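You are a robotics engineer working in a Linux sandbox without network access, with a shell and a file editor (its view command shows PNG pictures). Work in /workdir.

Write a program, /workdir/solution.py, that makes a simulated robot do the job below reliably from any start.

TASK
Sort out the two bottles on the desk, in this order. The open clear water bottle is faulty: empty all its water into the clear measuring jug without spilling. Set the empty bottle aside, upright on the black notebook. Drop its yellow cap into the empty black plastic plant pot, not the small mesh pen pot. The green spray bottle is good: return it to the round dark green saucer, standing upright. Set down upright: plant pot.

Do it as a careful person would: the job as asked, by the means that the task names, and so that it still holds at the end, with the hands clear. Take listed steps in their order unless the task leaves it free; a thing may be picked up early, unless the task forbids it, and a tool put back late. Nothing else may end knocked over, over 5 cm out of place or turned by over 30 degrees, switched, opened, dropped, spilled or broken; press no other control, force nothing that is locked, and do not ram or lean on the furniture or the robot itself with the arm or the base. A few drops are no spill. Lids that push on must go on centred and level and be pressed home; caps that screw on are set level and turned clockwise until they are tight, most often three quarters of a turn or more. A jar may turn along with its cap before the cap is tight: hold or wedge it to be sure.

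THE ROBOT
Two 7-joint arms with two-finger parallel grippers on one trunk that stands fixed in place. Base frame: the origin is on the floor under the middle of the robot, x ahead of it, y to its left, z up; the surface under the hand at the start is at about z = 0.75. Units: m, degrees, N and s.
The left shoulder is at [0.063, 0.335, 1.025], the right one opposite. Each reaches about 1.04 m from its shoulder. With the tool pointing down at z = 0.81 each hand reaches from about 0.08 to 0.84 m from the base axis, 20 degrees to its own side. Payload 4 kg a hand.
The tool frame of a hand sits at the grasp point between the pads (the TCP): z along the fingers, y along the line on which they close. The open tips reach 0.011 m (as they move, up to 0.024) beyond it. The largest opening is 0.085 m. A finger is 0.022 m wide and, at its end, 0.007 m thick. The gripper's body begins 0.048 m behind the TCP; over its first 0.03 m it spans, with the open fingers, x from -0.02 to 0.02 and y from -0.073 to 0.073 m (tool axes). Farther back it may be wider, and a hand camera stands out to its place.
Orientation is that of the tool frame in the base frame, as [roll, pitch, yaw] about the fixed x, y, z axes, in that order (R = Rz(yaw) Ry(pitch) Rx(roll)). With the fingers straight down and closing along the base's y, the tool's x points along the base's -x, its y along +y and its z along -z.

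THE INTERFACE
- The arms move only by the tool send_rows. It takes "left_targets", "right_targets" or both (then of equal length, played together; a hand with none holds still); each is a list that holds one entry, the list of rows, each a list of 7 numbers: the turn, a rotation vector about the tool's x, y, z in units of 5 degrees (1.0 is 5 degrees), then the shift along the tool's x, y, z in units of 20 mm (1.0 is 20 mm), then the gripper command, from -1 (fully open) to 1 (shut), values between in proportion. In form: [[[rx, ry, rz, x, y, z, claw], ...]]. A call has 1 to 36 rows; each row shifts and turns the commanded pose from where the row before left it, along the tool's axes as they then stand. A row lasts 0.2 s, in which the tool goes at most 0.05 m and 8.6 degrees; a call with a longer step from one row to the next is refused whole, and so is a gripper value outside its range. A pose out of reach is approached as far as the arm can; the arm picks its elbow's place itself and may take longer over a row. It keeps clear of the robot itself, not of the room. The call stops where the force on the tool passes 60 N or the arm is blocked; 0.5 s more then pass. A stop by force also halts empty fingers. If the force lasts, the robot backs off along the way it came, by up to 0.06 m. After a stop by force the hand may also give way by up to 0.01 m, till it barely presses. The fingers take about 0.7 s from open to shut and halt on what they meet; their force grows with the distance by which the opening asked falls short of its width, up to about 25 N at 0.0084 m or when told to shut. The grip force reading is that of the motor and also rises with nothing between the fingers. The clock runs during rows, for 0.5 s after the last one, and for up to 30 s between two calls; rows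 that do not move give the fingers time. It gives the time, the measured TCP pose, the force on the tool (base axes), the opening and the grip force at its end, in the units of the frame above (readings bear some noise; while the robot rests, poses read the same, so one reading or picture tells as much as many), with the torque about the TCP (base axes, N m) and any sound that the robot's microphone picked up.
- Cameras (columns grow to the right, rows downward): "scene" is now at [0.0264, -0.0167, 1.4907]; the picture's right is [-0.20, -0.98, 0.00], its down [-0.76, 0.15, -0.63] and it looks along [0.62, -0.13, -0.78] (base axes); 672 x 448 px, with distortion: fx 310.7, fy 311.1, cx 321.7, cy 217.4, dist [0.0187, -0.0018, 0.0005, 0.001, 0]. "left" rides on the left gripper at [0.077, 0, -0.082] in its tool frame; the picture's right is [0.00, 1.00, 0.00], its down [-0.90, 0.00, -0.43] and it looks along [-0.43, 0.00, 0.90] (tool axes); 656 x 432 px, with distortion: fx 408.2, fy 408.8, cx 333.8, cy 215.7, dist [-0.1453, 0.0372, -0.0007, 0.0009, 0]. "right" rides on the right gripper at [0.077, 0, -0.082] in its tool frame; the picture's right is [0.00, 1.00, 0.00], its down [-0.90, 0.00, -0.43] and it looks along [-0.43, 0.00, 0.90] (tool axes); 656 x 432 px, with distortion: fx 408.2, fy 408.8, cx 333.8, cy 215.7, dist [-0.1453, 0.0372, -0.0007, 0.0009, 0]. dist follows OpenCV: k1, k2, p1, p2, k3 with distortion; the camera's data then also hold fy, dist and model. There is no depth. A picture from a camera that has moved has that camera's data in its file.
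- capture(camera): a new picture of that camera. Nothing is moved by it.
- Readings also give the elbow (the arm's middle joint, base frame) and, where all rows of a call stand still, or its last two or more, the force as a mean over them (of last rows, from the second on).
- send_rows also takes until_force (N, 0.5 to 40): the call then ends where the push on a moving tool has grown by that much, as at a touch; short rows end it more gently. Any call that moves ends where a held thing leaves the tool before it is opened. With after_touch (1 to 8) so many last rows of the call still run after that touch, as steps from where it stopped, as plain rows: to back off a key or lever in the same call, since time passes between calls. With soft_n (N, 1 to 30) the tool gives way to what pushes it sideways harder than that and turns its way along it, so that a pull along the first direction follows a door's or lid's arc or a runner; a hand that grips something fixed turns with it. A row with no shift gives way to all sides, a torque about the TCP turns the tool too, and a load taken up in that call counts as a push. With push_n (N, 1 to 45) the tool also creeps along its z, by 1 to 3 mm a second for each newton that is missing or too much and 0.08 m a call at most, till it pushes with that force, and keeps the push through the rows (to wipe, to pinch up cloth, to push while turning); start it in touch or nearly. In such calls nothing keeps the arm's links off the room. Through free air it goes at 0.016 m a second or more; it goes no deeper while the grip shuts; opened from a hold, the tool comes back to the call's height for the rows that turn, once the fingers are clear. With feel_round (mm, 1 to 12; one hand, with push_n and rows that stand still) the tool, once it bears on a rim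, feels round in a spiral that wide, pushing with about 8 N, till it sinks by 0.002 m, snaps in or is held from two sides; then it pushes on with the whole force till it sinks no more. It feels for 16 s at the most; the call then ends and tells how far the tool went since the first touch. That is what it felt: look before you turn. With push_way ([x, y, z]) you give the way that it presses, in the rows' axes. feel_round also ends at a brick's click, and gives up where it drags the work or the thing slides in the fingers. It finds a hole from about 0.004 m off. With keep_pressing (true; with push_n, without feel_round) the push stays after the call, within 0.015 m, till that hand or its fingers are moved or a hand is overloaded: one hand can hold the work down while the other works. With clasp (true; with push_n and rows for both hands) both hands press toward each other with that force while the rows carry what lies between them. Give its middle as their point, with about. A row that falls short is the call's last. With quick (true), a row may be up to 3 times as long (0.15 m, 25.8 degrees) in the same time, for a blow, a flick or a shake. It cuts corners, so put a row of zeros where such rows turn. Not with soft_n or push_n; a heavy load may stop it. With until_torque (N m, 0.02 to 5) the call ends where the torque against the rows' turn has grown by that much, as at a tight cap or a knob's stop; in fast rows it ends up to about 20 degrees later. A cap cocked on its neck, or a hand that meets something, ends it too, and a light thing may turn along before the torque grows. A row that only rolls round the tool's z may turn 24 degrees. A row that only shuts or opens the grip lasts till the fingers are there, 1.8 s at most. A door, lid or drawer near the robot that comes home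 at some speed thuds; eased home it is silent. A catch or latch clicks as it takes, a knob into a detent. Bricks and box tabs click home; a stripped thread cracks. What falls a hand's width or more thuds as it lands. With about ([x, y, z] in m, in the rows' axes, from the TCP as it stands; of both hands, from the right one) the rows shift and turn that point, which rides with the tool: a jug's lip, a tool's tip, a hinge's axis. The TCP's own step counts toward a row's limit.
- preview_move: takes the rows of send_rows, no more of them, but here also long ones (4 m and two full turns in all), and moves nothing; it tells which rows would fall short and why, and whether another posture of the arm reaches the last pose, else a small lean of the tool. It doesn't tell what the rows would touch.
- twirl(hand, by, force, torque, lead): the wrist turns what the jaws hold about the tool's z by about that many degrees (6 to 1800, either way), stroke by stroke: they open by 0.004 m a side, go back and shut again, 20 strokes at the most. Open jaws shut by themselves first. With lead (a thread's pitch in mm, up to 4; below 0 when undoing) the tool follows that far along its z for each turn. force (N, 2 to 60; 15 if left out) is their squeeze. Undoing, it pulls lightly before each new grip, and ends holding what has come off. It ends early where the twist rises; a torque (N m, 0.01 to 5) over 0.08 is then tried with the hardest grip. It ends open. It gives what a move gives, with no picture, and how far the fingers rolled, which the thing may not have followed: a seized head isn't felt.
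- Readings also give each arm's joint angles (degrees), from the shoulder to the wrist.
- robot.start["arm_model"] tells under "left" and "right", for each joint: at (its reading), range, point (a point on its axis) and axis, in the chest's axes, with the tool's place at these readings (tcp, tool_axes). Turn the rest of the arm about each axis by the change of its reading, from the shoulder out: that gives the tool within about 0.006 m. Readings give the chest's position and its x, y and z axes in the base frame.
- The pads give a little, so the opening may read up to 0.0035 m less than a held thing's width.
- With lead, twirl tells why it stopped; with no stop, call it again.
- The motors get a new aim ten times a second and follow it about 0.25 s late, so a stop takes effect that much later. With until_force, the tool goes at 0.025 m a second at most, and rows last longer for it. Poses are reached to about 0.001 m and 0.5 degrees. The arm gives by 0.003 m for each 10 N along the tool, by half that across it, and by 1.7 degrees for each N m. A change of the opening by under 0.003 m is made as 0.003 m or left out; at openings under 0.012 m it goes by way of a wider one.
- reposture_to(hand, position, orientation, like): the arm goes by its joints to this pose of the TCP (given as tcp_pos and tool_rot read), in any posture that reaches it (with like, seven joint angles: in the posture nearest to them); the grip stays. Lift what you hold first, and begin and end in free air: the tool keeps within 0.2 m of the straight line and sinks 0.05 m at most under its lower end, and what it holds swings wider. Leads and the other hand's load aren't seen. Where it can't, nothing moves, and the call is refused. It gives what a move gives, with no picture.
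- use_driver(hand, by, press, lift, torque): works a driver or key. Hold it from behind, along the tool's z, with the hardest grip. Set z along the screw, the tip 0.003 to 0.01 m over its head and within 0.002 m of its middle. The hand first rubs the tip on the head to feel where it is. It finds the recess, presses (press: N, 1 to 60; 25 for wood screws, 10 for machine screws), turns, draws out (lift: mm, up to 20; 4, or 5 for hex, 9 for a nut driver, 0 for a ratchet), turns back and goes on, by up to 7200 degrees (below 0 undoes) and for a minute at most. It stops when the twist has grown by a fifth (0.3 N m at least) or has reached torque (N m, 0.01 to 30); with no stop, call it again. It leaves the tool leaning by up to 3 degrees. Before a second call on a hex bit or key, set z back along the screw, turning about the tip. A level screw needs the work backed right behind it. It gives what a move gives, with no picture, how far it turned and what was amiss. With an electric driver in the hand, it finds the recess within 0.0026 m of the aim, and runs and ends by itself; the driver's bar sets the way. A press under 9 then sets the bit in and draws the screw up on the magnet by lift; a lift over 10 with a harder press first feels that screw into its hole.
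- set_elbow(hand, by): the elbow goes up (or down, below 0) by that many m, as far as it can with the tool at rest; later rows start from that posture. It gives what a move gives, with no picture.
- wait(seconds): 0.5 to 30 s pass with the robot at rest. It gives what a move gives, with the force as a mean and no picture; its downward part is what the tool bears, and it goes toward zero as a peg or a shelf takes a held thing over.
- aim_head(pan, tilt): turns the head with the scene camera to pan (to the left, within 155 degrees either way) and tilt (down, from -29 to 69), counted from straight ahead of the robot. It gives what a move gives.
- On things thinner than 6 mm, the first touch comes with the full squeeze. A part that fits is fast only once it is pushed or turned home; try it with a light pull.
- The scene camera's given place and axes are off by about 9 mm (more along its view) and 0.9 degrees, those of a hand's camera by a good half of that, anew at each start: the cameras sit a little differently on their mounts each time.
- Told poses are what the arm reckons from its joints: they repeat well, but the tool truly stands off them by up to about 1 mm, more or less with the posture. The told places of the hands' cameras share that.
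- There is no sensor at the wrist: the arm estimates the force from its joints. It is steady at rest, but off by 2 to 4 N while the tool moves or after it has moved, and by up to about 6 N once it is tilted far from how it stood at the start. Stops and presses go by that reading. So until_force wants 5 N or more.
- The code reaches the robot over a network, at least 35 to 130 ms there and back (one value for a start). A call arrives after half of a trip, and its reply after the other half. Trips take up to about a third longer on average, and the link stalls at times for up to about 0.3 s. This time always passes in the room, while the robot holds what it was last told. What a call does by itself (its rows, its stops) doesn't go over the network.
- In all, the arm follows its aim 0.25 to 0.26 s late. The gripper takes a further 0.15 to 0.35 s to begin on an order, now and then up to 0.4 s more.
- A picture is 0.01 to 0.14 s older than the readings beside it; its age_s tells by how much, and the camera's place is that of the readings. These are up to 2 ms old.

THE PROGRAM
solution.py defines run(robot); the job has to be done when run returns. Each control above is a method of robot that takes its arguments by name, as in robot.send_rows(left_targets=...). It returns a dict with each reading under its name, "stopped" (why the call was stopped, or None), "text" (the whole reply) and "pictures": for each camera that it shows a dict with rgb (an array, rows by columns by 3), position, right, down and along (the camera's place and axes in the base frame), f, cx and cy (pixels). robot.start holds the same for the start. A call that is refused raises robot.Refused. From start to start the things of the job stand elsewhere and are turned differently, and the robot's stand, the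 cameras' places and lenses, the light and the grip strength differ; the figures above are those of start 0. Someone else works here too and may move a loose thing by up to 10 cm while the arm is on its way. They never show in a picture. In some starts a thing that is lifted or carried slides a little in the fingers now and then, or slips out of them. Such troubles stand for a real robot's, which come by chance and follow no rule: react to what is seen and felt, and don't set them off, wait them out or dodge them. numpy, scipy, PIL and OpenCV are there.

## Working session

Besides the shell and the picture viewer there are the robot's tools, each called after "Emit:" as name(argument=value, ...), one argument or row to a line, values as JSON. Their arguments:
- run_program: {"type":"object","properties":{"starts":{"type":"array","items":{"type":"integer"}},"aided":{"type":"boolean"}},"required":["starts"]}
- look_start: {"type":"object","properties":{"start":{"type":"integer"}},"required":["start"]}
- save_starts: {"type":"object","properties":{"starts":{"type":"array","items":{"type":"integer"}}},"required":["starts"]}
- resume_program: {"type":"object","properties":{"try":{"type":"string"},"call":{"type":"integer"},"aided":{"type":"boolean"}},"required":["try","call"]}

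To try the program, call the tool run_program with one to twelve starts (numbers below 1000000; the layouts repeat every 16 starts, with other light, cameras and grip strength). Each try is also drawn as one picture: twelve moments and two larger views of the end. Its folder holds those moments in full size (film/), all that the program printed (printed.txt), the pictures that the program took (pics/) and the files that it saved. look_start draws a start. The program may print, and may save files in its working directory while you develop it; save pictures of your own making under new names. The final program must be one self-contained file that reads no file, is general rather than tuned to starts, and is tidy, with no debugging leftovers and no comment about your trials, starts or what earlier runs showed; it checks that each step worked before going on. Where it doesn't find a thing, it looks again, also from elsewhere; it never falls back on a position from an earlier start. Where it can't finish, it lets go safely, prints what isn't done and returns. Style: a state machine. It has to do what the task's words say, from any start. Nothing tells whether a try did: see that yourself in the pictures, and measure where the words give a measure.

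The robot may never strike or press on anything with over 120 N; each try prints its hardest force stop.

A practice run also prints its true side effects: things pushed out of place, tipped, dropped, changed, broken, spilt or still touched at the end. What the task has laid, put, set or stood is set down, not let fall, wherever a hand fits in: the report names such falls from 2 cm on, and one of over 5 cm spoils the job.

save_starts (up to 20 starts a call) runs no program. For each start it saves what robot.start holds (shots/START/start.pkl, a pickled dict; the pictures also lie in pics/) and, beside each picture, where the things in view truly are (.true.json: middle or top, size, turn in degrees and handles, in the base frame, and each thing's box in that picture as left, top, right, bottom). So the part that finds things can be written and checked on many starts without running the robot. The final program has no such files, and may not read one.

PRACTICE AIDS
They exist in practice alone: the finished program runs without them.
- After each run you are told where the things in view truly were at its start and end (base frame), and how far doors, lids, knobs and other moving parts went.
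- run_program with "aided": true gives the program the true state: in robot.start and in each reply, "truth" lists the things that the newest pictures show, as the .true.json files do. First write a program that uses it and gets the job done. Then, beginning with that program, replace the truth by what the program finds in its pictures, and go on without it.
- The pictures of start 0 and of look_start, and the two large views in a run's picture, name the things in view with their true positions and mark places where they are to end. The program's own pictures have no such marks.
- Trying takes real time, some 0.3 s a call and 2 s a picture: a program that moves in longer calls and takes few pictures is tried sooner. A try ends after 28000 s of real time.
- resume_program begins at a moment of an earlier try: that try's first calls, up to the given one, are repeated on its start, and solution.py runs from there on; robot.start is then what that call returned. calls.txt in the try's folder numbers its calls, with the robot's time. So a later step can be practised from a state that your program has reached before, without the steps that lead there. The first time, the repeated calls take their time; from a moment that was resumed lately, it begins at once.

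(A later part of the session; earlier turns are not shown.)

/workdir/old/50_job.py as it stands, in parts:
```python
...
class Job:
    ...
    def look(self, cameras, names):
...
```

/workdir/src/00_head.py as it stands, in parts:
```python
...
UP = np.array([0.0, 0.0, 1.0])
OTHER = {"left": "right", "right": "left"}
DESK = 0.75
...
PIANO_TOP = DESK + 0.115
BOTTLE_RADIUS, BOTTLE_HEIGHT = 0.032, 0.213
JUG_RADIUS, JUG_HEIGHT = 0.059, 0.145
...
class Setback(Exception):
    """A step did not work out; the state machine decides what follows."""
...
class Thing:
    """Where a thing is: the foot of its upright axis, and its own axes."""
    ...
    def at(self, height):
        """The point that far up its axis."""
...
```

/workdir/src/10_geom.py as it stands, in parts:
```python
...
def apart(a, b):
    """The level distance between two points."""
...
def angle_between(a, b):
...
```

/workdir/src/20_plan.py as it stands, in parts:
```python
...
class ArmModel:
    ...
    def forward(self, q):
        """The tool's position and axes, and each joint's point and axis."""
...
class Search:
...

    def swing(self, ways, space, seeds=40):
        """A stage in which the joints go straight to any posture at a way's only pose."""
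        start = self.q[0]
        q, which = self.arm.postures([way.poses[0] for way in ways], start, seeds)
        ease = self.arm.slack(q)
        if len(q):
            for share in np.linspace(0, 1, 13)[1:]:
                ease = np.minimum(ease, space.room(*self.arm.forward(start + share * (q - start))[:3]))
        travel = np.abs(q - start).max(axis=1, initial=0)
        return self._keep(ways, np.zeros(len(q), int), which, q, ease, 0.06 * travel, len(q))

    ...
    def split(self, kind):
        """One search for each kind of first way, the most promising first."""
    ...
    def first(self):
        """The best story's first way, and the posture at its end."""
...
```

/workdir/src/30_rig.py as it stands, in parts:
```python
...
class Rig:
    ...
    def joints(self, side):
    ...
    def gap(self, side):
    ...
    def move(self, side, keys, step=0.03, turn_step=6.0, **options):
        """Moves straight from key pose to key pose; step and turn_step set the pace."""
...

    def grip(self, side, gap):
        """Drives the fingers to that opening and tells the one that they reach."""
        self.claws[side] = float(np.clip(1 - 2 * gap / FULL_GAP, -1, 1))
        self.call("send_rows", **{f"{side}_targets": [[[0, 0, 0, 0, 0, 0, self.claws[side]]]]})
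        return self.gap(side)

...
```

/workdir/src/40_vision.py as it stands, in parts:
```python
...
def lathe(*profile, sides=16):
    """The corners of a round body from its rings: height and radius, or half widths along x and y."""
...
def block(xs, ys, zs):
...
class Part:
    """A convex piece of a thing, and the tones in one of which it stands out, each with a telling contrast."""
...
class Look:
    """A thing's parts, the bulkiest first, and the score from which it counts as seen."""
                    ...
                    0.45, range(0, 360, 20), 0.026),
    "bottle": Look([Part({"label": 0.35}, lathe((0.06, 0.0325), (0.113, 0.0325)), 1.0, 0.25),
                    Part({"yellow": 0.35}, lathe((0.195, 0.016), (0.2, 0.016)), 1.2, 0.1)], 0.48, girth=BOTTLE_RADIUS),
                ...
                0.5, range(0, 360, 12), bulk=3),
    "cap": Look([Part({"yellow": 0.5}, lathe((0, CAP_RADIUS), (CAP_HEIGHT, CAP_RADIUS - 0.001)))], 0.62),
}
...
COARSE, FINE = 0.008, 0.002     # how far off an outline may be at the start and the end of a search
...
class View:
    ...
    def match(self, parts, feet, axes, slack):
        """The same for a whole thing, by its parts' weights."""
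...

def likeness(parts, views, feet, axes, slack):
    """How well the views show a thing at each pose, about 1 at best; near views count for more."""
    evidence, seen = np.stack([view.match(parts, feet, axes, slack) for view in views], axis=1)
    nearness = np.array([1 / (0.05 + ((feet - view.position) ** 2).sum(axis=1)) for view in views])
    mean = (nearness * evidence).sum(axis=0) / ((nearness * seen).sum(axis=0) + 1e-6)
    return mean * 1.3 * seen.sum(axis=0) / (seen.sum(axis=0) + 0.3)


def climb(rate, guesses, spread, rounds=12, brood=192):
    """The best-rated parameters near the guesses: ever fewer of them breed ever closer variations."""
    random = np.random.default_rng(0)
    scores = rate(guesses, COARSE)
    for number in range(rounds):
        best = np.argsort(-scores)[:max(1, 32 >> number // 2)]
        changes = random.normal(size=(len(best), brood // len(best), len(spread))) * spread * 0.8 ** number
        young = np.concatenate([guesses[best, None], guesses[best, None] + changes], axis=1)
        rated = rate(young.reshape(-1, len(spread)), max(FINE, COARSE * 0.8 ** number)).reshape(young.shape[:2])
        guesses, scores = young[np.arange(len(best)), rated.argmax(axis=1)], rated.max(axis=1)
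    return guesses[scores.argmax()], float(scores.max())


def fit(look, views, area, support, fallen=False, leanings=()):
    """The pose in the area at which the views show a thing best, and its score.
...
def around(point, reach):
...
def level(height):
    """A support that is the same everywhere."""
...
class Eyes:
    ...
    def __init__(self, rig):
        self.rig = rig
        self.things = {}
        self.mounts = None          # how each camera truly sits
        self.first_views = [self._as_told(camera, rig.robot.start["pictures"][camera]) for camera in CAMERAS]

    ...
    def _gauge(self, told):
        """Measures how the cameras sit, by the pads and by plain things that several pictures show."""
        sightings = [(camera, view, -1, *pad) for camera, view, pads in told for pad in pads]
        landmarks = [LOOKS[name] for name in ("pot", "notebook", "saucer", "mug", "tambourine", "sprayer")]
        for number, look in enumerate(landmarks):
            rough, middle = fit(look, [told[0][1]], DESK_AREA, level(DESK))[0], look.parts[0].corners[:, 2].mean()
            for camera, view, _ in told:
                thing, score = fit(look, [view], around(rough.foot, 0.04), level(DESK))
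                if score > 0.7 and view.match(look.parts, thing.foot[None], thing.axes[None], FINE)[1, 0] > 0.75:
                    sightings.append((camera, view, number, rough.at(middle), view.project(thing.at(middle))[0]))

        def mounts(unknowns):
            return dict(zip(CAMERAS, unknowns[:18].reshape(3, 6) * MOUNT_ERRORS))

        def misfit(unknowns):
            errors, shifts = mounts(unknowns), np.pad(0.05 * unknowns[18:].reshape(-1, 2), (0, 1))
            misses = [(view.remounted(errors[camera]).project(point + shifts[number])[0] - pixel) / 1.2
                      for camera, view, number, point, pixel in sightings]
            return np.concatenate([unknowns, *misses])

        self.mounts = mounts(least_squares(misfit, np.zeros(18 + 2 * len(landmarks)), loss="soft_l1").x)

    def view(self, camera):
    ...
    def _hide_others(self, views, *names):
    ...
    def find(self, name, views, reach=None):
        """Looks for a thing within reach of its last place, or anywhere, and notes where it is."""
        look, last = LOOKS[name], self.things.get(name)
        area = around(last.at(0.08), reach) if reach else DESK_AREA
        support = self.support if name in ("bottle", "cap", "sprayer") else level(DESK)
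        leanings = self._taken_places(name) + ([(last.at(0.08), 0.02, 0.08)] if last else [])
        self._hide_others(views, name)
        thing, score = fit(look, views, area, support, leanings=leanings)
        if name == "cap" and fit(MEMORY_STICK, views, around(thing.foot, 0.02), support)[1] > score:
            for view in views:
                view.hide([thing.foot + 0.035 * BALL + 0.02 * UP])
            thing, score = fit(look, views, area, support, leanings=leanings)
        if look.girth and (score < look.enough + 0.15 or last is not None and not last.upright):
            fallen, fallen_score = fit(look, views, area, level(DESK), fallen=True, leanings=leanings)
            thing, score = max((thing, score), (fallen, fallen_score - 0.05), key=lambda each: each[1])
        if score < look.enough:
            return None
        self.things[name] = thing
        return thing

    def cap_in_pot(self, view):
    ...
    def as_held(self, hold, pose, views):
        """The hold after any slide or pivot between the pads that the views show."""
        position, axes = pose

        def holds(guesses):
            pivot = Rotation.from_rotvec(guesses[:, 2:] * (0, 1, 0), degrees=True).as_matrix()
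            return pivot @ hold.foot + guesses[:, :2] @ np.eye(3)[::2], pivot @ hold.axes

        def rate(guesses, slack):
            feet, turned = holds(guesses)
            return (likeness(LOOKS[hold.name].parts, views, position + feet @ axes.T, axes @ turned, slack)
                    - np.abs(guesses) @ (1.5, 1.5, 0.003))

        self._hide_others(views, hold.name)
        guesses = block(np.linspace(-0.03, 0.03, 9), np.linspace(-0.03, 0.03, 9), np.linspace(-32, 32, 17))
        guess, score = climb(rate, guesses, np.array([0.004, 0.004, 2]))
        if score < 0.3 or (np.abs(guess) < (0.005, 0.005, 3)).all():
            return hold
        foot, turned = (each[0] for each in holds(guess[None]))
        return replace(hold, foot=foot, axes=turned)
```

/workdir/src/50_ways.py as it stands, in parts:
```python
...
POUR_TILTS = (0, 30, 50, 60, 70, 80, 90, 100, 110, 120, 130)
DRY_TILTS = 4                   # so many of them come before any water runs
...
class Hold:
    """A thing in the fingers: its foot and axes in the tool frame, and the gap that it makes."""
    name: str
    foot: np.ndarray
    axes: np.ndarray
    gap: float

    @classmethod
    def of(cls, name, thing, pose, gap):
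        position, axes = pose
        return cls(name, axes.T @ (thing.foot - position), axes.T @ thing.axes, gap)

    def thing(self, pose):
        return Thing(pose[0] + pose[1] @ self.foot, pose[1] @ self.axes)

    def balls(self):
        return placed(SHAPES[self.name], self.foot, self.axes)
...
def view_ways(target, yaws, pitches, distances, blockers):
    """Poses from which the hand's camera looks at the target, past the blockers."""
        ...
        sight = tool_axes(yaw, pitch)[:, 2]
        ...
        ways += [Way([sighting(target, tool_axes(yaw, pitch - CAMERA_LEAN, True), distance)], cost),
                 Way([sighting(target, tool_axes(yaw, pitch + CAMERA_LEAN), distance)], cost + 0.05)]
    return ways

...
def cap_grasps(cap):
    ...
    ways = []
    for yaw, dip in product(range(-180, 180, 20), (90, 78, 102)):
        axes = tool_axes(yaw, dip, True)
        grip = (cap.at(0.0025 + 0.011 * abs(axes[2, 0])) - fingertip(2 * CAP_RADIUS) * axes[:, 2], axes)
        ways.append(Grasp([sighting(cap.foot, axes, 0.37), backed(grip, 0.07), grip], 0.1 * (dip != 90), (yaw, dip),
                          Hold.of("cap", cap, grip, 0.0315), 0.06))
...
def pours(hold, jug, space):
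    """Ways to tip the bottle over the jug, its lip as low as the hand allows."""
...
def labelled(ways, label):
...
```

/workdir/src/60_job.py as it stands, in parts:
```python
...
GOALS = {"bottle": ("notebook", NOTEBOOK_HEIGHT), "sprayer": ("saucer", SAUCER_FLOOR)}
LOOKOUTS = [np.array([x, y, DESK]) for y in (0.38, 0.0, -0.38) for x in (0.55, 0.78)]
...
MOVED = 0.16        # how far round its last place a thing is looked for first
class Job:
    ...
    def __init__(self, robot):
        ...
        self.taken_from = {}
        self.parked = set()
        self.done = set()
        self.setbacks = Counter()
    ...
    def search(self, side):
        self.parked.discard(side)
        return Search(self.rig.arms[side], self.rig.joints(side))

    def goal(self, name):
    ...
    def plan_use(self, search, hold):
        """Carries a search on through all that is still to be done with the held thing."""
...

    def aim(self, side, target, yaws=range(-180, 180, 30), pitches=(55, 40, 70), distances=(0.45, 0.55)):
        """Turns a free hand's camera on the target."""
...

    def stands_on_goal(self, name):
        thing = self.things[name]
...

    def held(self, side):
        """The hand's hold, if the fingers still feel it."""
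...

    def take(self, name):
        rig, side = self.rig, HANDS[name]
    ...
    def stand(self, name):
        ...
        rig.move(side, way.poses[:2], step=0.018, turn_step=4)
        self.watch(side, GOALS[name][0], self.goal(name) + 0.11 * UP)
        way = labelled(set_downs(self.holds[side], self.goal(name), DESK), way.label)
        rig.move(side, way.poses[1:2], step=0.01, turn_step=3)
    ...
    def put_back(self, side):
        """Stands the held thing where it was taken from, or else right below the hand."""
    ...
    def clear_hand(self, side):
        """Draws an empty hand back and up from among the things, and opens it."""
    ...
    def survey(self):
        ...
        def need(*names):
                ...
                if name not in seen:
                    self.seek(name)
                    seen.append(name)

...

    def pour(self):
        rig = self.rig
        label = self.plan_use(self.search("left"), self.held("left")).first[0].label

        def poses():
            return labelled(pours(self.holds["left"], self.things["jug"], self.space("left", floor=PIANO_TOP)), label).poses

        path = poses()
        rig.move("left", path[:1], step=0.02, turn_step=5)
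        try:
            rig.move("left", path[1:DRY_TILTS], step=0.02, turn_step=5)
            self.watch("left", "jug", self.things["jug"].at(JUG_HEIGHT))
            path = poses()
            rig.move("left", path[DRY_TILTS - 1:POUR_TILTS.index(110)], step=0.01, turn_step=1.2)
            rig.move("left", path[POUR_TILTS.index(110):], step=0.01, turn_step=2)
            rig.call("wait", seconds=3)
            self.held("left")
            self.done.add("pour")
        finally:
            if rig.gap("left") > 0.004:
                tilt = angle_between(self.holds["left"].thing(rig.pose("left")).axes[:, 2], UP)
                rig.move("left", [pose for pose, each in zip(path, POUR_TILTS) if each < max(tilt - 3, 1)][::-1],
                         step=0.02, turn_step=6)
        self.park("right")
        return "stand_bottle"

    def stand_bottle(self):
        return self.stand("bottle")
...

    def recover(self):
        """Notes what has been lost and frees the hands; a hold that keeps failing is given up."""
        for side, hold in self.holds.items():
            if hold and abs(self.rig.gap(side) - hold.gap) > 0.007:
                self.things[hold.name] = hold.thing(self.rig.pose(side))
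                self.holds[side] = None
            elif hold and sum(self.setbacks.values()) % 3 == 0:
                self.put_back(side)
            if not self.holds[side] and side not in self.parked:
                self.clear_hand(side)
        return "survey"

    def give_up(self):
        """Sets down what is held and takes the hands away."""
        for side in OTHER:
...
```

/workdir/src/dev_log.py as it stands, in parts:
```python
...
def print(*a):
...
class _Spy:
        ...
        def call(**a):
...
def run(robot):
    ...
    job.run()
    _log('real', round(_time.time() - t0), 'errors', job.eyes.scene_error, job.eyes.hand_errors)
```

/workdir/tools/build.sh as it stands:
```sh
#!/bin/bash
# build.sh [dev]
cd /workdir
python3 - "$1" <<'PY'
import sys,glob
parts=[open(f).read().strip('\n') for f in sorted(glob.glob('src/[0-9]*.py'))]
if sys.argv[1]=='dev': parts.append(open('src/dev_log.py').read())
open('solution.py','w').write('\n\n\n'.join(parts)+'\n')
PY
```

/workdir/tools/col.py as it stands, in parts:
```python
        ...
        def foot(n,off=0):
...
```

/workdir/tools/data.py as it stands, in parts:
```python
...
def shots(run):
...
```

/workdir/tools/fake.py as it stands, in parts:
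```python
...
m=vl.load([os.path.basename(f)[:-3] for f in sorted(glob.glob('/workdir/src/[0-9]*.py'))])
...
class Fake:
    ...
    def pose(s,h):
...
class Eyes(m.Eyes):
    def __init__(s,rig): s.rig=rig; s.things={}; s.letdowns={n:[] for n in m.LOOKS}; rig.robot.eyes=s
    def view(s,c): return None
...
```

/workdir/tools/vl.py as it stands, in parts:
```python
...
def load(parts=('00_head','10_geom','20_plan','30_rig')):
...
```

```bash
cd /workdir && python3 tools/fp.py bottle 'Look([Part({"cool":.1,"label":.35},lathe((0.06, 0.0325), (0.113, 0.0325)),1,.3),Part({"verdure":.035},lathe((0.06, 0.0325), (0.113, 0.0325)),.5,.0),Part({"verdure":.08,"yellow":.25},lathe((0.195, 0.016), (0.2, 0.016)),1.5,.1)],.5,girth=.032,bulk=3)'
```

```text
006_start1 false 0.64 [0.81 0.63] notebook 0.32  49/9  27/9  84/9 |   0/0   0/0   0/0 |   0/0   0/0   0/0
           true 0.91                         89/9  34/9  67/9 |  87/9  20/9   0/0 |  76/9  75/9  94/9
006_start2 false 0.70 [0.82 0.61] notebook 0.40  53/9  30/9  91/9 |  84/0  87/0   0/0 |   0/0   0/0   0/0
           true 0.95                         88/9  37/9  86/9 |  88/9  43/9   0/0 |  69/9  88/9  94/9
006_start3 false 0.64 [0.85 0.59] notebook 0.32  52/9  16/9  87/9 |   0/0   0/0   0/0 |   0/0   0/0   0/0
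           true 0.88                         69/9  24/9  65/9 |  70/9  39/9   0/0 |  82/9  78/9  91/9
006_start4 false 0.68 [0.81 0.62] notebook 0.38  56/9  22/9  90/9 |   0/0   0/0   0/0 |   0/0   0/0   0/0
           true 0.82                         92/9  42/9  70/9 |  72/9  10/9  77/9 |  69/9  80/9  68/9
006_start8 false 0.70 [0.81 0.6 ] notebook 0.41  55/9  33/9  94/9 |  34/0  75/0   0/0 |   0/0   0/0   0/0
           true 0.93                         93/9  59/9  86/9 |  86/9   4/9   0/0 |  71/9  76/9  92/9
006_start13 false 0.66 [0.78 0.64] notebook 0.32  50/9  20/9  91/9 |   0/0   0/0   0/0 |   0/0   0/0   0/0
           true 0.91                         92/9  38/9  85/9 |  87/9  38/9  77/9 |  82/9  88/9  69/9
007_start5 false 0.57 [0.76 0.66] notebook 0.36  38/9  18/9  65/9 |  96/1  80/1   0/0 |   0/0   0/0   0/0
           true 0.91                         85/9  41/9  62/9 |  93/7  14/7   0/0 |  77/9  93/9  90/9
007_start6 false 0.40 [ 0.68 -0.73] tambourine 0.25   0/9  15/9  75/9 |   0/0   0/0   0/0 |   0/0   0/0   0/0
           true 0.87                         84/9  34/9  65/9 |  88/9 -44/9   0/0 |  70/9  88/9  92/9
007_start7 false 0.68 [0.78 0.61] notebook 0.33  52/9  13/9  95/9 |   0/0   0/0   0/0 |   0/0   0/0   0/0
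           true 0.85                         90/9  67/9  69/9 |  89/9  70/9  58/9 |  75/9  76/9  63/9
```

```bash
cd /workdir && grep -n -B22 -A10 REFUSED runs/007_start5/log.txt | cut -c1-200 | head -60; grep -c . runs/007_start5/calls.txt; sed -n 20,30p runs/007_start5/calls.txt | cut -c1-400
```

```text
30-# 15 send_rows left 1 t 45.0 [0.567, -0.2226, 0.8349] [ 27  62 -30 100  -7 -44  32] gap 0.0597 26.7 F [-1.1, 1.6, 0.5]  
31-# 16 send_rows left 13 t 48.3 [0.5678, -0.2235, 1.0203] [ 28  39 -27  97 -21 -20  35] gap 0.0597 26.8 F [-0.8, 2.0, -1.0]  
32-== state pour 93
33-  plan_stand [(-60, 180), -15, -15] ease 0.64
34-# 17 send_rows left 17 t 52.9 [0.5468, -0.0038, 1.0193] [  60   42   -4   85 -110  -79   54] gap 0.0597 26.1 F [-2.1, 2.0, 0.0]  
35-# 18 send_rows left 13 t 56.0 [0.5527, -0.0125, 0.9595] [ 66  47   4 110 -79 -69 -39] gap 0.0597 26.2 F [-1.0, 1.6, 0.6]  
36-# 19 reposture_to right  t 59.4 [0.512, -0.3083, 1.1803] [  2   7   9  78 -14  80 -54] gap 0.0852 0.1 F [0.4, 0.6, -0.4]  
37-# 20 reposture_to right  t 62.5 [0.4877, -0.1516, 1.1955] [ 20  -1   8  89 -17  64  -8] gap 0.0852 0.1 F [0.6, 1.1, -1.3]  
38-# 21 reposture_to right  t 65.5 [0.4177, -0.0259, 1.205] [ 70  -9  38 101 -21  48  38] gap 0.0852 0.1 F [0.5, 1.1, -1.6]  
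39-  CHANGE water bottle [0.569, -0.227, 0.856] -> [0.547, 0.005, 0.97] tilt 59 yaw -144.0 inhand [-1.  0. -2.] tilt 60
40-# 22 capture right shot 5
41-# 23 capture left shot 6
42-# 24 capture scene shot 7
43-  as_held bottle [(array([-0.001, -0.005, -1.116]), 0.596767405121835)] 
44-  find jug 3 0.47 NONE
45-# 25 send_rows left 11 t 70.4 [0.5469, -0.0029, 1.02] [  61   42   -3   85 -110  -78   54] gap 0.0592 26.1 F [-0.9, 2.8, -0.4]  
46-!! pour: the jug is no longer seen
47-== state recover 147
48-# 26 send_rows right 1 t 71.1 [0.4179, -0.026, 1.2052] [ 70  -9  38 101 -21  48  38] gap 0.0852 0.0 F [0.5, 1.5, -1.4]  
49-== state survey 149
50-# 27 reposture_to right  t 74.6 [0.6793, 0.0406, 1.3271] [ 24  15  -8  85 -63  -1 -18] gap 0.0852 0.0 F [2.0, 2.8, -2.5]  
51-# 28 reposture_to right  t 77.9 [0.8058, -0.32, 1.1427] [ -23   38  -55   69 -114  -48  -65] gap 0.0852 0.1 F [1.1, 2.1, -1.9]  
52:# 29 reposture_to REFUSED it found no way there; nothing moved
53-!! survey: reposture_to was refused: it found no way there; nothing moved
54-== state recover 165
55-# 30 send_rows right 1 t 78.7 [0.8059, -0.3197, 1.1427] [ -23   39  -55   69 -114  -48  -65] gap 0.0852 0.0 F [1.1, 2.1, -1.9]  
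56-== state survey 167
57-# 31 reposture_to right  t 82.3 [0.5336, -0.497, 1.1817] [ -70   62 -103   54 -159  -98 -117] gap 0.0852 0.0 F [0.8, 1.5, -1.0]  
58-# 32 aim_head right  t 83.3 [0.5339, -0.4969, 1.1817] [ -70   62 -103   54 -159  -98 -117] gap 0.0852 0.0 F [0.7, 1.4, -1.0]  
59-  CHANGE water bottle [0.547, 0.005, 0.97] -> [0.55, -0.001, 1.04] tilt 1 yaw -136.0 inhand [-2. -0. -2.] tilt 0
60-# 33 capture scene shot 8
61-# 34 capture left shot 9
62-# 35 capture right shot 10
232
20 62.5 s reposture_to
21 65.5 s reposture_to
22 65.5 s capture
23 65.8 s capture
24 65.9 s capture
25 70.4 s send_rows
26 71.1 s send_rows
27 74.6 s reposture_to
28 77.9 s reposture_to
29 78.7 s send_rows
30 82.3 s reposture_to
```

```bash
cd /workdir && python3 - <<'E'
p='src/40_vision.py'; s=open(p).read()
old=s[s.index('def likeness('):s.index('def climb(')]
new='''def likeness(parts, views, feet, axes, slack):
    """How well the views show a thing at each pose, about 1 at best; glimpses and far views count for less."""
    evidence, seen = np.stack([view.match(parts, feet, axes, slack) for view in views], axis=1)
    nearness = np.array([1 / (0.05 + ((feet - view.position) ** 2).sum(axis=1)) for view in views])
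    mean = (nearness * evidence).sum(axis=0) / ((nearness * seen).sum(axis=0) + 0.4)
    return mean * 1.35 * seen.sum(axis=0) / (seen.sum(axis=0) + 0.3)


'''
s=s.replace(old,new)
s=s.replace('''                thing, score = fit(look, [view], around(rough.foot, 0.04), level(DESK))
                if score > 0.7 and view.match(look.parts, thing.foot[None], thing.axes[None], FINE)[1, 0] > 0.75:
''','''                thing, _ = fit(look, [view], around(rough.foot, 0.04), level(DESK))
                evidence, seen = view.match(look.parts, thing.foot[None], thing.axes[None], FINE)[:, 0]
                if seen > 0.75 and evidence > 0.7 * seen:
''')
old=s[s.index('    "bottle": Look('):s.index('    "cap": Look(')]
new='''    "bottle": Look([Part({"cool": 0.1, "label": 0.35}, lathe((0.06, 0.0325), (0.113, 0.0325)), 1.0, 0.3),
                    Part({"verdure": 0.08, "yellow": 0.25}, lathe((0.195, 0.016), (0.2, 0.016)), 1.3, 0.1),
                    Part({"verdure": 0.03}, lathe((0.112, 0.0325), sides=24), 0.6, 0, line=True)],
                   0.6, girth=BOTTLE_RADIUS),
    "jug": Look([Part({"glass": 0.14, "verdure": 0.02}, lathe((0, 0.049), (JUG_HEIGHT, JUG_RADIUS), sides=24), 1.0, 0.1),
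                 Part({"glass": 0.16}, lathe((0.003, 0.049), sides=24), 0.8, 0.1),
                 Part({"glass": 0.05}, lathe((JUG_HEIGHT, JUG_RADIUS), sides=24), 1.0, 0, line=True),
                 Part({"glass": 0.14, "verdure": 0.02}, block((0.092, 0.1), (-0.008, 0.008), (0.035, 0.118)), 0.7, 0.3),
                 Part({"glass": 0.14}, block((0.06, 0.096), (-0.008, 0.008), (0.124, 0.133)), 0.4, 0.3)],
                0.5, range(0, 360, 12), bulk=3),
'''
s=s.replace(old,new)
open(p,'w').write(s)
E
(python3 tools/tune.py bottle 'LOOKS["bottle"]' > /tmp/o1 &
python3 tools/tune.py jug 'LOOKS["jug"]' > /tmp/o2; wait); cat /tmp/o1 /tmp/o2; python3 tools/pv.py bottle 0,1,2,3,4 006_start{1,2,3,4,8,13} 007_start{5,6}
```

```text
LOOKS["bottle"]
    all true [85 83 80 78 82 82 77 77 74] false [35 39 44 38 59 38 36 30 40] fallen [45 31 35 38 47 31 36 39 36] err [1 2 1 2 1 1 3 1 3]
  scene true [62 62 45 63 58 62 51 53 56] false [53 52 41 50 48 38 42 36 47]
   left true [42 41 38 67 34 65 33 36 60] false [33 31 29 35 34 36 29 37 37]
  right true [74 68 74 64 71 62 68 66 57] false [42 34 37 42 57 44 33 42 56]
LOOKS["jug"]
    all true [80 77 76 70 71 81 81 79 58] false [34 27 31 31 30 33 39 31 32] fallen [0 0 0 0 0 0 0 0 0] err [4 2 1 3 2 1 1 2 3]
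  scene true [67 59 63 59 64 60 66 62 47] false [30 28 33 33 36 29 29 33 32]
   left true [66 69 55 61 69 74 71 70 48] false [35 31 35 33 34 37 26 26 31]
  right true [48 49 63 42 55 42 29 45 31] false [29 32 32 32 30 31 26 30 30]
006_start1 0.86 | 0.62 (+2,+0) 0.90 0.91 0.49 | 0.42 (-2,+0) 0.83 0.00 0.67 | 0.74 (+0,+0) 0.77 0.93 0.60 | 0.58 (+0,-1) 0.54 0.93 0.04 | 0.79 (+0,-2) 0.89 0.75 0.75
006_start2 0.90 | 0.62 (+3,+0) 0.88 0.94 0.44 | 0.41 (+0,-3) 0.92 0.00 0.47 | 0.68 (+1,-1) 0.68 0.94 0.41 | 0.55 (+1,-1) 0.50 0.91 0.00 | 0.80 (+1,-1) 0.89 0.79 0.73
006_start3 0.83 | 0.45 (+0,-1) 0.68 0.66 0.36 | 0.38 (-1,+2) 0.69 0.00 0.68 | 0.74 (+1,+0) 0.83 0.90 0.65 | 0.58 (+0,+0) 0.52 0.89 0.16 | 0.72 (+0,+0) 0.80 0.71 0.68
006_start4 0.84 | 0.62 (+3,+0) 0.93 0.89 0.35 | 0.67 (+4,-3) 0.89 0.76 0.70 | 0.64 (+0,+0) 0.76 0.67 0.81 | 0.60 (+1,+0) 0.52 0.90 0.21 | 0.73 (+1,+1) 0.87 0.61 0.81
006_start8 0.89 | 0.58 (+1,+0) 0.92 0.97 0.16 | 0.34 (-2,+4) 0.82 0.00 0.38 | 0.71 (+0,+0) 0.70 0.93 0.54 | 0.57 (+0,+0) 0.57 0.91 -0.04 | 0.81 (+0,+0) 0.91 0.75 0.81
006_start13 0.87 | 0.62 (+1,-2) 0.93 0.90 0.22 | 0.65 (+3,+1) 0.74 0.82 0.76 | 0.63 (+1,+3) 0.83 0.75 0.45 | 0.61 (+0,+0) 0.61 0.90 0.14 | 0.79 (+0,-1) 0.86 0.77 0.76
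007_start5 0.94 | 0.51 (+3,-4) 0.84 0.74 0.26 | 0.33 (-1,-1) 0.92 0.00 0.59 | 0.68 (+0,-2) 0.77 0.91 0.40 | 0.75 (+0,+0) 0.85 0.86 0.52 | 0.81 (+0,+0) 0.81 0.84 0.83
007_start6 0.96 | 0.53 (+2,+0) 0.84 0.76 0.39 | 0.36 (-5,+1) 0.88 0.00 0.42 | 0.66 (-1,+0) 0.70 0.93 0.43 | 0.74 (+0,-1) 0.89 0.83 0.52 | 0.83 (+0,-1) 0.85 0.84 0.84
```

```bash
cd /workdir && python3 - <<'E'
import pickle
D=pickle.load(open('runs/007_start6/shots.pkl','rb'))
for k in (5,11):
    print([t for t in D['shots'][k]['truth'] if t['name'] in ('water bottle','water jug')])
print([k for k in D['start'].keys()])
E
python3 tools/data.py 007_start6:3,4,8,9,10,17,23,24,25 3 520
```

```text
[{'name': 'water bottle', 'centre': [0.53, 0.228, 0.971], 'size': [0.064, 0.064, 0.213], 'yaw': 167.0, 'tilt': 60, 'foot_top_z': [0.879, 1.063]}, {'name': 'water jug', 'centre': [0.555, 0.136, 0.822], 'size': [0.173, 0.12, 0.145], 'yaw': 109.0, 'tilt': 0, 'foot_top_z': [0.75, 0.895], 'handles': [[0.528, 0.211, 0.83]]}]
[{'name': 'water bottle', 'centre': [0.867, 0.287, 0.869], 'size': [0.064, 0.064, 0.213], 'yaw': 148.0, 'tilt': 0, 'foot_top_z': [0.763, 0.976]}, {'name': 'water jug', 'centre': [0.555, 0.136, 0.822], 'size': [0.173, 0.12, 0.145], 'yaw': 109.0, 'tilt': 0, 'foot_top_z': [0.75, 0.895], 'handles': [[0.528, 0.211, 0.83]]}]
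['stopped', 'text', 't', 'left_tcp_pos', 'left_tool_rot', 'left_ft_force', 'left_torque', 'left_finger_gap', 'left_gripper_force', 'left_joint angles', 'left_elbow', 'right_tcp_pos', 'right_tool_rot', 'right_ft_force', 'right_torque', 'right_finger_gap', 'right_gripper_force', 'right_joint angles', 'right_elbow', 'chest position', 'chest axes', 'head pan, tilt', 'truth', 'arm_model']
```

View /workdir/view/b.jpg

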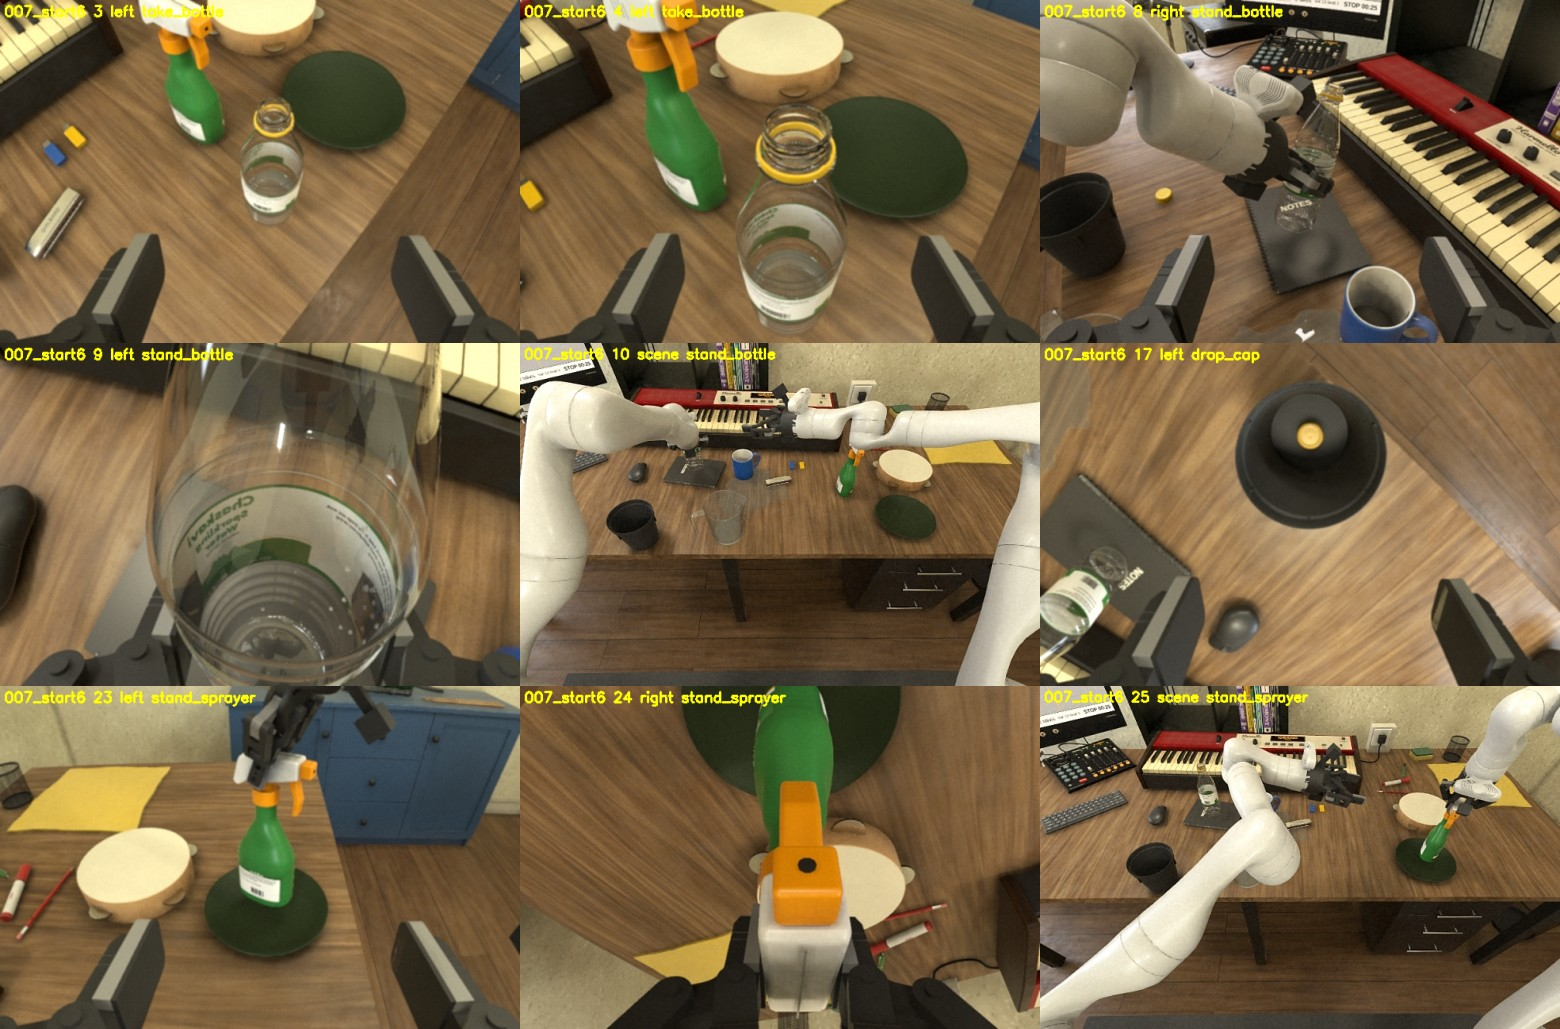

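```bash
cd /workdir && python3 - <<'E'
p='src/30_rig.py'; s=open(p).read()
old=s[s.index('    def swing(self'):s.index('    def grip(self')]
new='''    def swing(self, side, goal, reach=50):
        """Takes the joints straight to a posture, in legs short enough to stay on that line."""
        start = self.joints(side)
        legs = int(np.ceil(np.abs(goal - start)[:6].max() / np.radians(reach) + 1e-6))
        for leg in range(1, legs + 1):
            q = start + (goal - start) * leg / legs
            position, axes = (part[0] for part in self.arms[side].forward(q[None])[:2])
            try:
                stopped = self.call("reposture_to", hand=side, position=position.tolist(), like=np.degrees(q).tolist(),
                                    orientation=Rotation.from_matrix(axes).as_euler("xyz", degrees=True).tolist())
            except Setback:
                if reach < 15:
                    raise
                return self.swing(side, goal, reach / 2)
            if stopped:
                raise Setback(f"the {side} arm was stopped: {stopped}")

'''
s=s.replace(old,new); open(p,'w').write(s)

p='src/40_vision.py'; s=open(p).read()
s=s.replace('''        self.things = {}
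        self.mounts = None ''','''        self.things = {}
        self.hunch = None           # the likeliest place of the last thing that was not found
        self.mounts = None ''')
s=s.replace('''        if score < look.enough:
            return None
''','''        if score < look.enough:
            self.hunch = thing.at(0.03)
            return None
''')
s=s.replace('''                    Part({"verdure": 0.03}, lathe((0.112, 0.0325), sides=24), 0.6, 0, line=True)],
''','''                    Part({"verdure": 0.03}, lathe((0.112, 0.0325), sides=24), 0.45, 0, line=True),
                    Part({"verdure": 0.03}, lathe((0.061, 0.0325), sides=24), 0.25, 0, line=True)],
''')
old=s[s.index('        self._hide_others(views, hold.name)'):]
new='''        self._hide_others(views, hold.name)
        unchanged = climb(rate, np.zeros((1, 3)), np.array([0.001, 0.001, 0.5]), rounds=8)[1]
        guesses = block(np.linspace(-0.03, 0.03, 13), np.linspace(-0.03, 0.03, 13), np.linspace(-30, 30, 13))
        guess, score = climb(rate, guesses, np.array([0.003, 0.003, 2]))
        if score < max(0.5, unchanged + 0.15):
            return hold
        foot, turned = (each[0] for each in holds(guess[None]))
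        return replace(hold, foot=foot, axes=turned)
'''
s=s.replace(old,new); open(p,'w').write(s)

p='src/60_job.py'; s=open(p).read()
s=s.replace('''        self.parked = set()
''','''        self.rests = {}             # where each hand was last parked
''')
s=s.replace('''        self.parked.discard(side)
        return Search''','''        return Search''')
old=s[s.index('    def aim(self'):s.index('    def stands_on_goal')]
new='''    def viewpoint(self, side, target, yaws=range(-180, 180, 30), pitches=(55, 40, 70), distances=(0.45, 0.55)):
        """A posture in which a free hand's camera looks at the target."""
        space = self.space(side, floor=DESK + 0.24)
        ways = view_ways(target, yaws, pitches, distances, space.others)
        return self.search(side).swing(ways, space, seeds=12).first[1]

    def peek(self, side, posture):
        """A view from that posture; the arm comes back afterward."""
        back = self.rig.joints(side)
        self.rig.swing(side, posture)
        view = self.eyes.view(side)
        self.rig.swing(side, back)
        return view

    def park(self, side):
        """Takes a free hand out of the head's view, to where it overlooks its half of the desk."""
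        if side not in self.rests or np.linalg.norm(self.rig.pose(side)[0] - self.rests[side]) > 0.02:
            sign = 1 if side == "left" else -1
            self.rig.swing(side, self.viewpoint(side, np.array([0.62, 0.26 * sign, DESK + 0.03]),
                                                [-sign * yaw for yaw in (55, 70, 85)], (52, 62), (0.58,)))
            self.rests[side] = self.rig.pose(side)[0]

    def seek(self, name, views):
        """Takes closer looks for a thing: where it seems to be, and all over the desk."""
        views, tried = list(views), []
        hint = self.things.get(name) or self.things.get("pot") or Thing(LOOKOUTS[0])
        for lookout in sorted(LOOKOUTS, key=lambda spot: apart(spot, hint.foot)):
            if self.eyes.find(name, views):
                return
            for spot in (self.eyes.hunch, lookout):
                side = "left" if spot[1] >= 0 else "right"
                side = OTHER[side] if self.holds[side] else side
                if all(apart(spot, old) > 0.08 for old in tried):
                    tried.append(spot)
                    with suppress(Setback):
                        views.append(self.peek(side, self.viewpoint(side, spot, pitches=(60, 72))))
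                    if self.eyes.find(name, views):
                        return
        raise Setback(f"the {name} is not to be found")

    def peer_into_pot(self):
        posture = self.viewpoint("left", self.things["pot"].foot, pitches=(84, 78), distances=(0.42, 0.5))
        return self.eyes.cap_in_pot(self.peek("left", posture))

    def confirm(self, name, views, tolerance):
        """Brings a thing's place up to date, and makes sure that it is about where it was."""
        last = self.things[name]
        thing = self.eyes.find(name, views, MOVED)
        if thing is None:
            raise Setback(f"the {name} is no longer seen")
        turned = name == "sprayer" and angle_between(thing.axes[:, 0], last.axes[:, 0]) > 20
        if turned or angle_between(thing.axes[:, 2], last.axes[:, 2]) > 20 or apart(thing.foot, last.foot) > tolerance:
            raise Setback(f"the {name} has moved")

    def watch(self, side, name, posture):
        """Has the free hand check where a thing is and how the load sits in the other hand; gives its view."""
        views = [self.peek(OTHER[side], posture), self.eyes.view(side), self.eyes.view("scene")]
        self.holds[side] = self.eyes.as_held(self.held(side), self.rig.pose(side), views)
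        self.confirm(name, views, 0.03)
        return views[0]

'''
s=s.replace(old,new)
s=s.replace('''        self.watch(side, GOALS[name][0], self.goal(name) + 0.11 * UP)
''','''        self.watch(side, GOALS[name][0], self.viewpoint(OTHER[side], self.goal(name) + 0.11 * UP))
''')
s=s.replace("                    self.seek(name)\n","                    self.seek(name, views)\n")
old=s[s.index('    def pour(self):'):s.index('    def stand_bottle')]
new='''    def pour(self):
        rig = self.rig
        label = self.plan_use(self.search("left"), self.held("left")).first[0].label

        def poses():
            return labelled(pours(self.holds["left"], self.things["jug"], self.space("left", floor=PIANO_TOP)), label).poses

        rig.move("left", poses()[:1], step=0.02, turn_step=5)
        posture = self.viewpoint("right", self.things["jug"].at(JUG_HEIGHT), pitches=(50, 40, 62), distances=(0.5, 0.58))
        before = self.watch("left", "jug", posture)
        path = poses()
        try:
            rig.move("left", path[:DRY_TILTS], step=0.02, turn_step=5)
            rig.move("left", path[DRY_TILTS:-2], step=0.01, turn_step=1.2)
            rig.move("left", path[-2:], step=0.01, turn_step=2)
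            rig.call("wait", seconds=3)
            self.held("left")
        finally:
            tilt = angle_between(self.holds["left"].thing(rig.pose("left")).axes[:, 2], UP)
            rig.move("left", [pose for pose, each in zip(path, POUR_TILTS) if each < max(tilt - 3, 1)][::-1], step=0.02)
        self.peek("right", posture)
        self.done.add("pour")
        return "stand_bottle"

'''
s=s.replace(old,new)
old=s[s.index('    def recover(self):'):s.index('    def give_up')]
new='''    def recover(self):
        """Notes what has been lost and frees the hands; a hold that fails a second time is given up."""
        for side, hold in self.holds.items():
            if hold and not self.feels(side):
                self.holds[side] = None
            elif hold and hold.doubted:
                self.put_back(side)
            elif hold:
                hold.doubted = True
            if not self.holds[side]:
                self.clear_hand(side)
        return "survey"

'''
s=s.replace(old,new)
old=s[s.index('    def held(self, side):'):s.index('    def take(self')]
new='''    def feels(self, side):
        """Whether the fingers still feel the held thing, whose last place is noted."""
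        hold = self.holds[side]
        self.things[hold.name] = hold.thing(self.rig.pose(side))
        return abs(self.rig.gap(side) - hold.gap) < 0.007

    def held(self, side):
        if not self.feels(side):
            raise Setback(f"the {self.holds[side].name} is not held properly")
        return self.holds[side]

'''
s=s.replace(old,new)
open(p,'w').write(s)

p='src/50_ways.py'; s=open(p).read()
s=s.replace('''    gap: float

    @classmethod''','''    gap: float
    doubted: bool = False       # a step has failed with this hold

    @classmethod''')
s=s.replace("cost + 0.05)]","cost + 0.15)]")
open(p,'w').write(s)
p='src/20_plan.py'; s=open(p).read()
s=s.replace("0.06 * travel, len(q))","0.08 * travel, len(q))"); open(p,'w').write(s)
p='src/dev_log.py'; s=open(p).read()
s=s.replace("'errors', job.eyes.scene_error, job.eyes.hand_errors)","'mounts', job.eyes.mounts)"); open(p,'w').write(s)
p='tools/fake.py'; s=open(p).read()
s=s.replace("s.letdowns={n:[] for n in m.LOOKS};","s.hunch=np.array([.6,.3,.75]);"); open(p,'w').write(s)
E
(python3 tools/fake.py none 0 1 2 3 4 5 6 7 > /tmp/o1 2>&1 & python3 tools/fake.py none 8 9 10 11 12 13 14 15 > /tmp/o2 2>&1; wait); cat /tmp/o1 /tmp/o2
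```

```text
0 t149 cpu11 bot (-110,25) (-150,180) 0.76 | cap (40,90) 20 0.92 | spr (0,0,70,False) 75 1.00
1 t140 cpu12 bot (-55,25) (-150,0) 0.79 | cap (-60,90) -80 1.00 | spr (0,180,70,True) -150 1.00
2 t146 cpu13 bot (-60,25) (-75,0) 0.76 | cap (-80,90) -80 0.93 | spr (0,180,70,True) -60 1.00
3 t148 cpu13 bot (-10,32) (-105,0) 0.86 | cap (-100,90) -120 1.00 | spr (0,0,50,True) -15 1.00
4 t145 cpu10 bot (-35,32) (-75,0) 0.95 | cap (-120,90) -160 1.00 | spr (0,180,70,False) 60 1.00
5 t169 cpu12 bot (-50,25) (-60,180) 0.91 | cap (0,90) 0 1.00 | spr (0,0,90,False) 75 1.00
6 t138 cpu11 bot (-65,25) (-135,0) 0.91 | cap (-100,90) -140 1.00 | spr (0,0,70,False) 60 1.00
7 t153 cpu11 bot (-25,32) (-75,0) 0.52 | cap (-20,90) -60 1.00 | spr (0,0,70,False) 15 1.00
8 t138 cpu10 bot (-60,25) (-105,0) 0.94 | cap (-60,90) -60 1.00 | spr (-35,0,50,True) -30 1.00
9 t140 cpu12 bot (-60,25) (-90,0) 0.96 | cap (-60,90) -100 1.00 | spr (0,180,50,True) -75 1.00
10 t144 cpu12 bot (-30,25) (-60,0) 0.72 | cap (-120,78) -160 0.33 | spr (-24,0,50,True) 15 1.00
11 t150 cpu11 bot (-35,25) (-135,180) 0.94 | cap (-80,90) -100 1.00 | spr (0,180,50,False) -15 1.00
12 t139 cpu12 bot (-45,25) (-90,0) 0.95 | cap (0,90) -20 1.00 | spr (0,180,50,True) -60 1.00
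13 t152 cpu9 bot (-70,25) (-60,180) 0.86 | cap (-100,78) -20 0.95 | spr (0,0,70,False) 60 1.00
14 t150 cpu10 bot (-50,25) (-90,0) 0.93 | cap (-20,90) -40 0.87 | spr (0,180,70,False) -30 1.00
15 t145 cpu11 bot (5,25) (-75,0) 0.96 | cap (-20,90) -60 1.00 | spr (0,180,50,True) -45 1.00
```

```bash
cd /workdir && sed -i 's/(90, 78, 102)):/(90, 78, 102, 66, 114)):/; s/0.1 \* (dip != 90), (yaw, dip),/0.008 * abs(dip - 90), (yaw, dip),/' src/50_ways.py && python3 tools/fake.py none 10 && tools/build.sh dev && cat > tools/brief.py <<'E'
"""brief.py RUNGLOB: the notable lines of the logs"""
import sys,glob,re
for d in sorted(glob.glob('/workdir/runs/'+sys.argv[1]+'*')):
    L=open(d+'/log.txt').read().splitlines(); print('=====',d.split('/')[-1],L[-1][:9]); state=''; lo={}
    for l in L:
        if l.startswith('== state'): state=l.split()[2]; continue
        f=re.match(r'  find (\w+) (\d+) ([\d./-]+) (.*)',l)
        if f:
            e=re.search(r'err \[(.*?)\]',l); err=max(abs(float(x)) for x in e.group(1).split()) if e else 0
            sc=float(f.group(3).split('/')[0]); k=f.group(1)+('' if state=='survey' else '*'); lo[k]=min(lo.get(k,9),sc)
            y=re.search(r'dyaw (-?\d+)',l)
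            if 'NONE' in l or 'FALLEN' in l or err>7 or y and abs(int(y.group(1)))>12: print('  ',state,l.strip()[:130])
        elif l.startswith('!!') or 'REFUSED' in l or 'CHANGED' in l or 'left the tool' in l or 'False [' in l or 'heard' in l and state!='drop_cap': print('  ',state,l.strip()[-170:])
        elif 'CHANGE' in l:
            h=re.search(r'tilt (\d+) yaw \S+ inhand \[(.*?)\] tilt (\d+)',l)
            if h and (max(abs(float(x)) for x in h.group(2).split())>4.5+2*('mister' in l) or abs(int(h.group(1))-int(h.group(3)))>2): print('  ',state,l.strip())
            elif not h and not (state in('survey','drop_cap') and any(w in l for w in('bottle','lid','mister'))): print('  ',state,l.strip())
        elif l.startswith('  plan [') and float(l.split()[-1])<0.6: print('  ',l.strip())
    print('   low',' '.join('%s %d'%(k[:4]+'*'*k.endswith('*'),100*v) for k,v in lo.items()))
E
```

```text
10 t147 cpu13 bot (-30,25) (-60,0) 0.72 | cap (-120,66) -180 0.71 | spr (-24,0,50,True) 15 1.00
```

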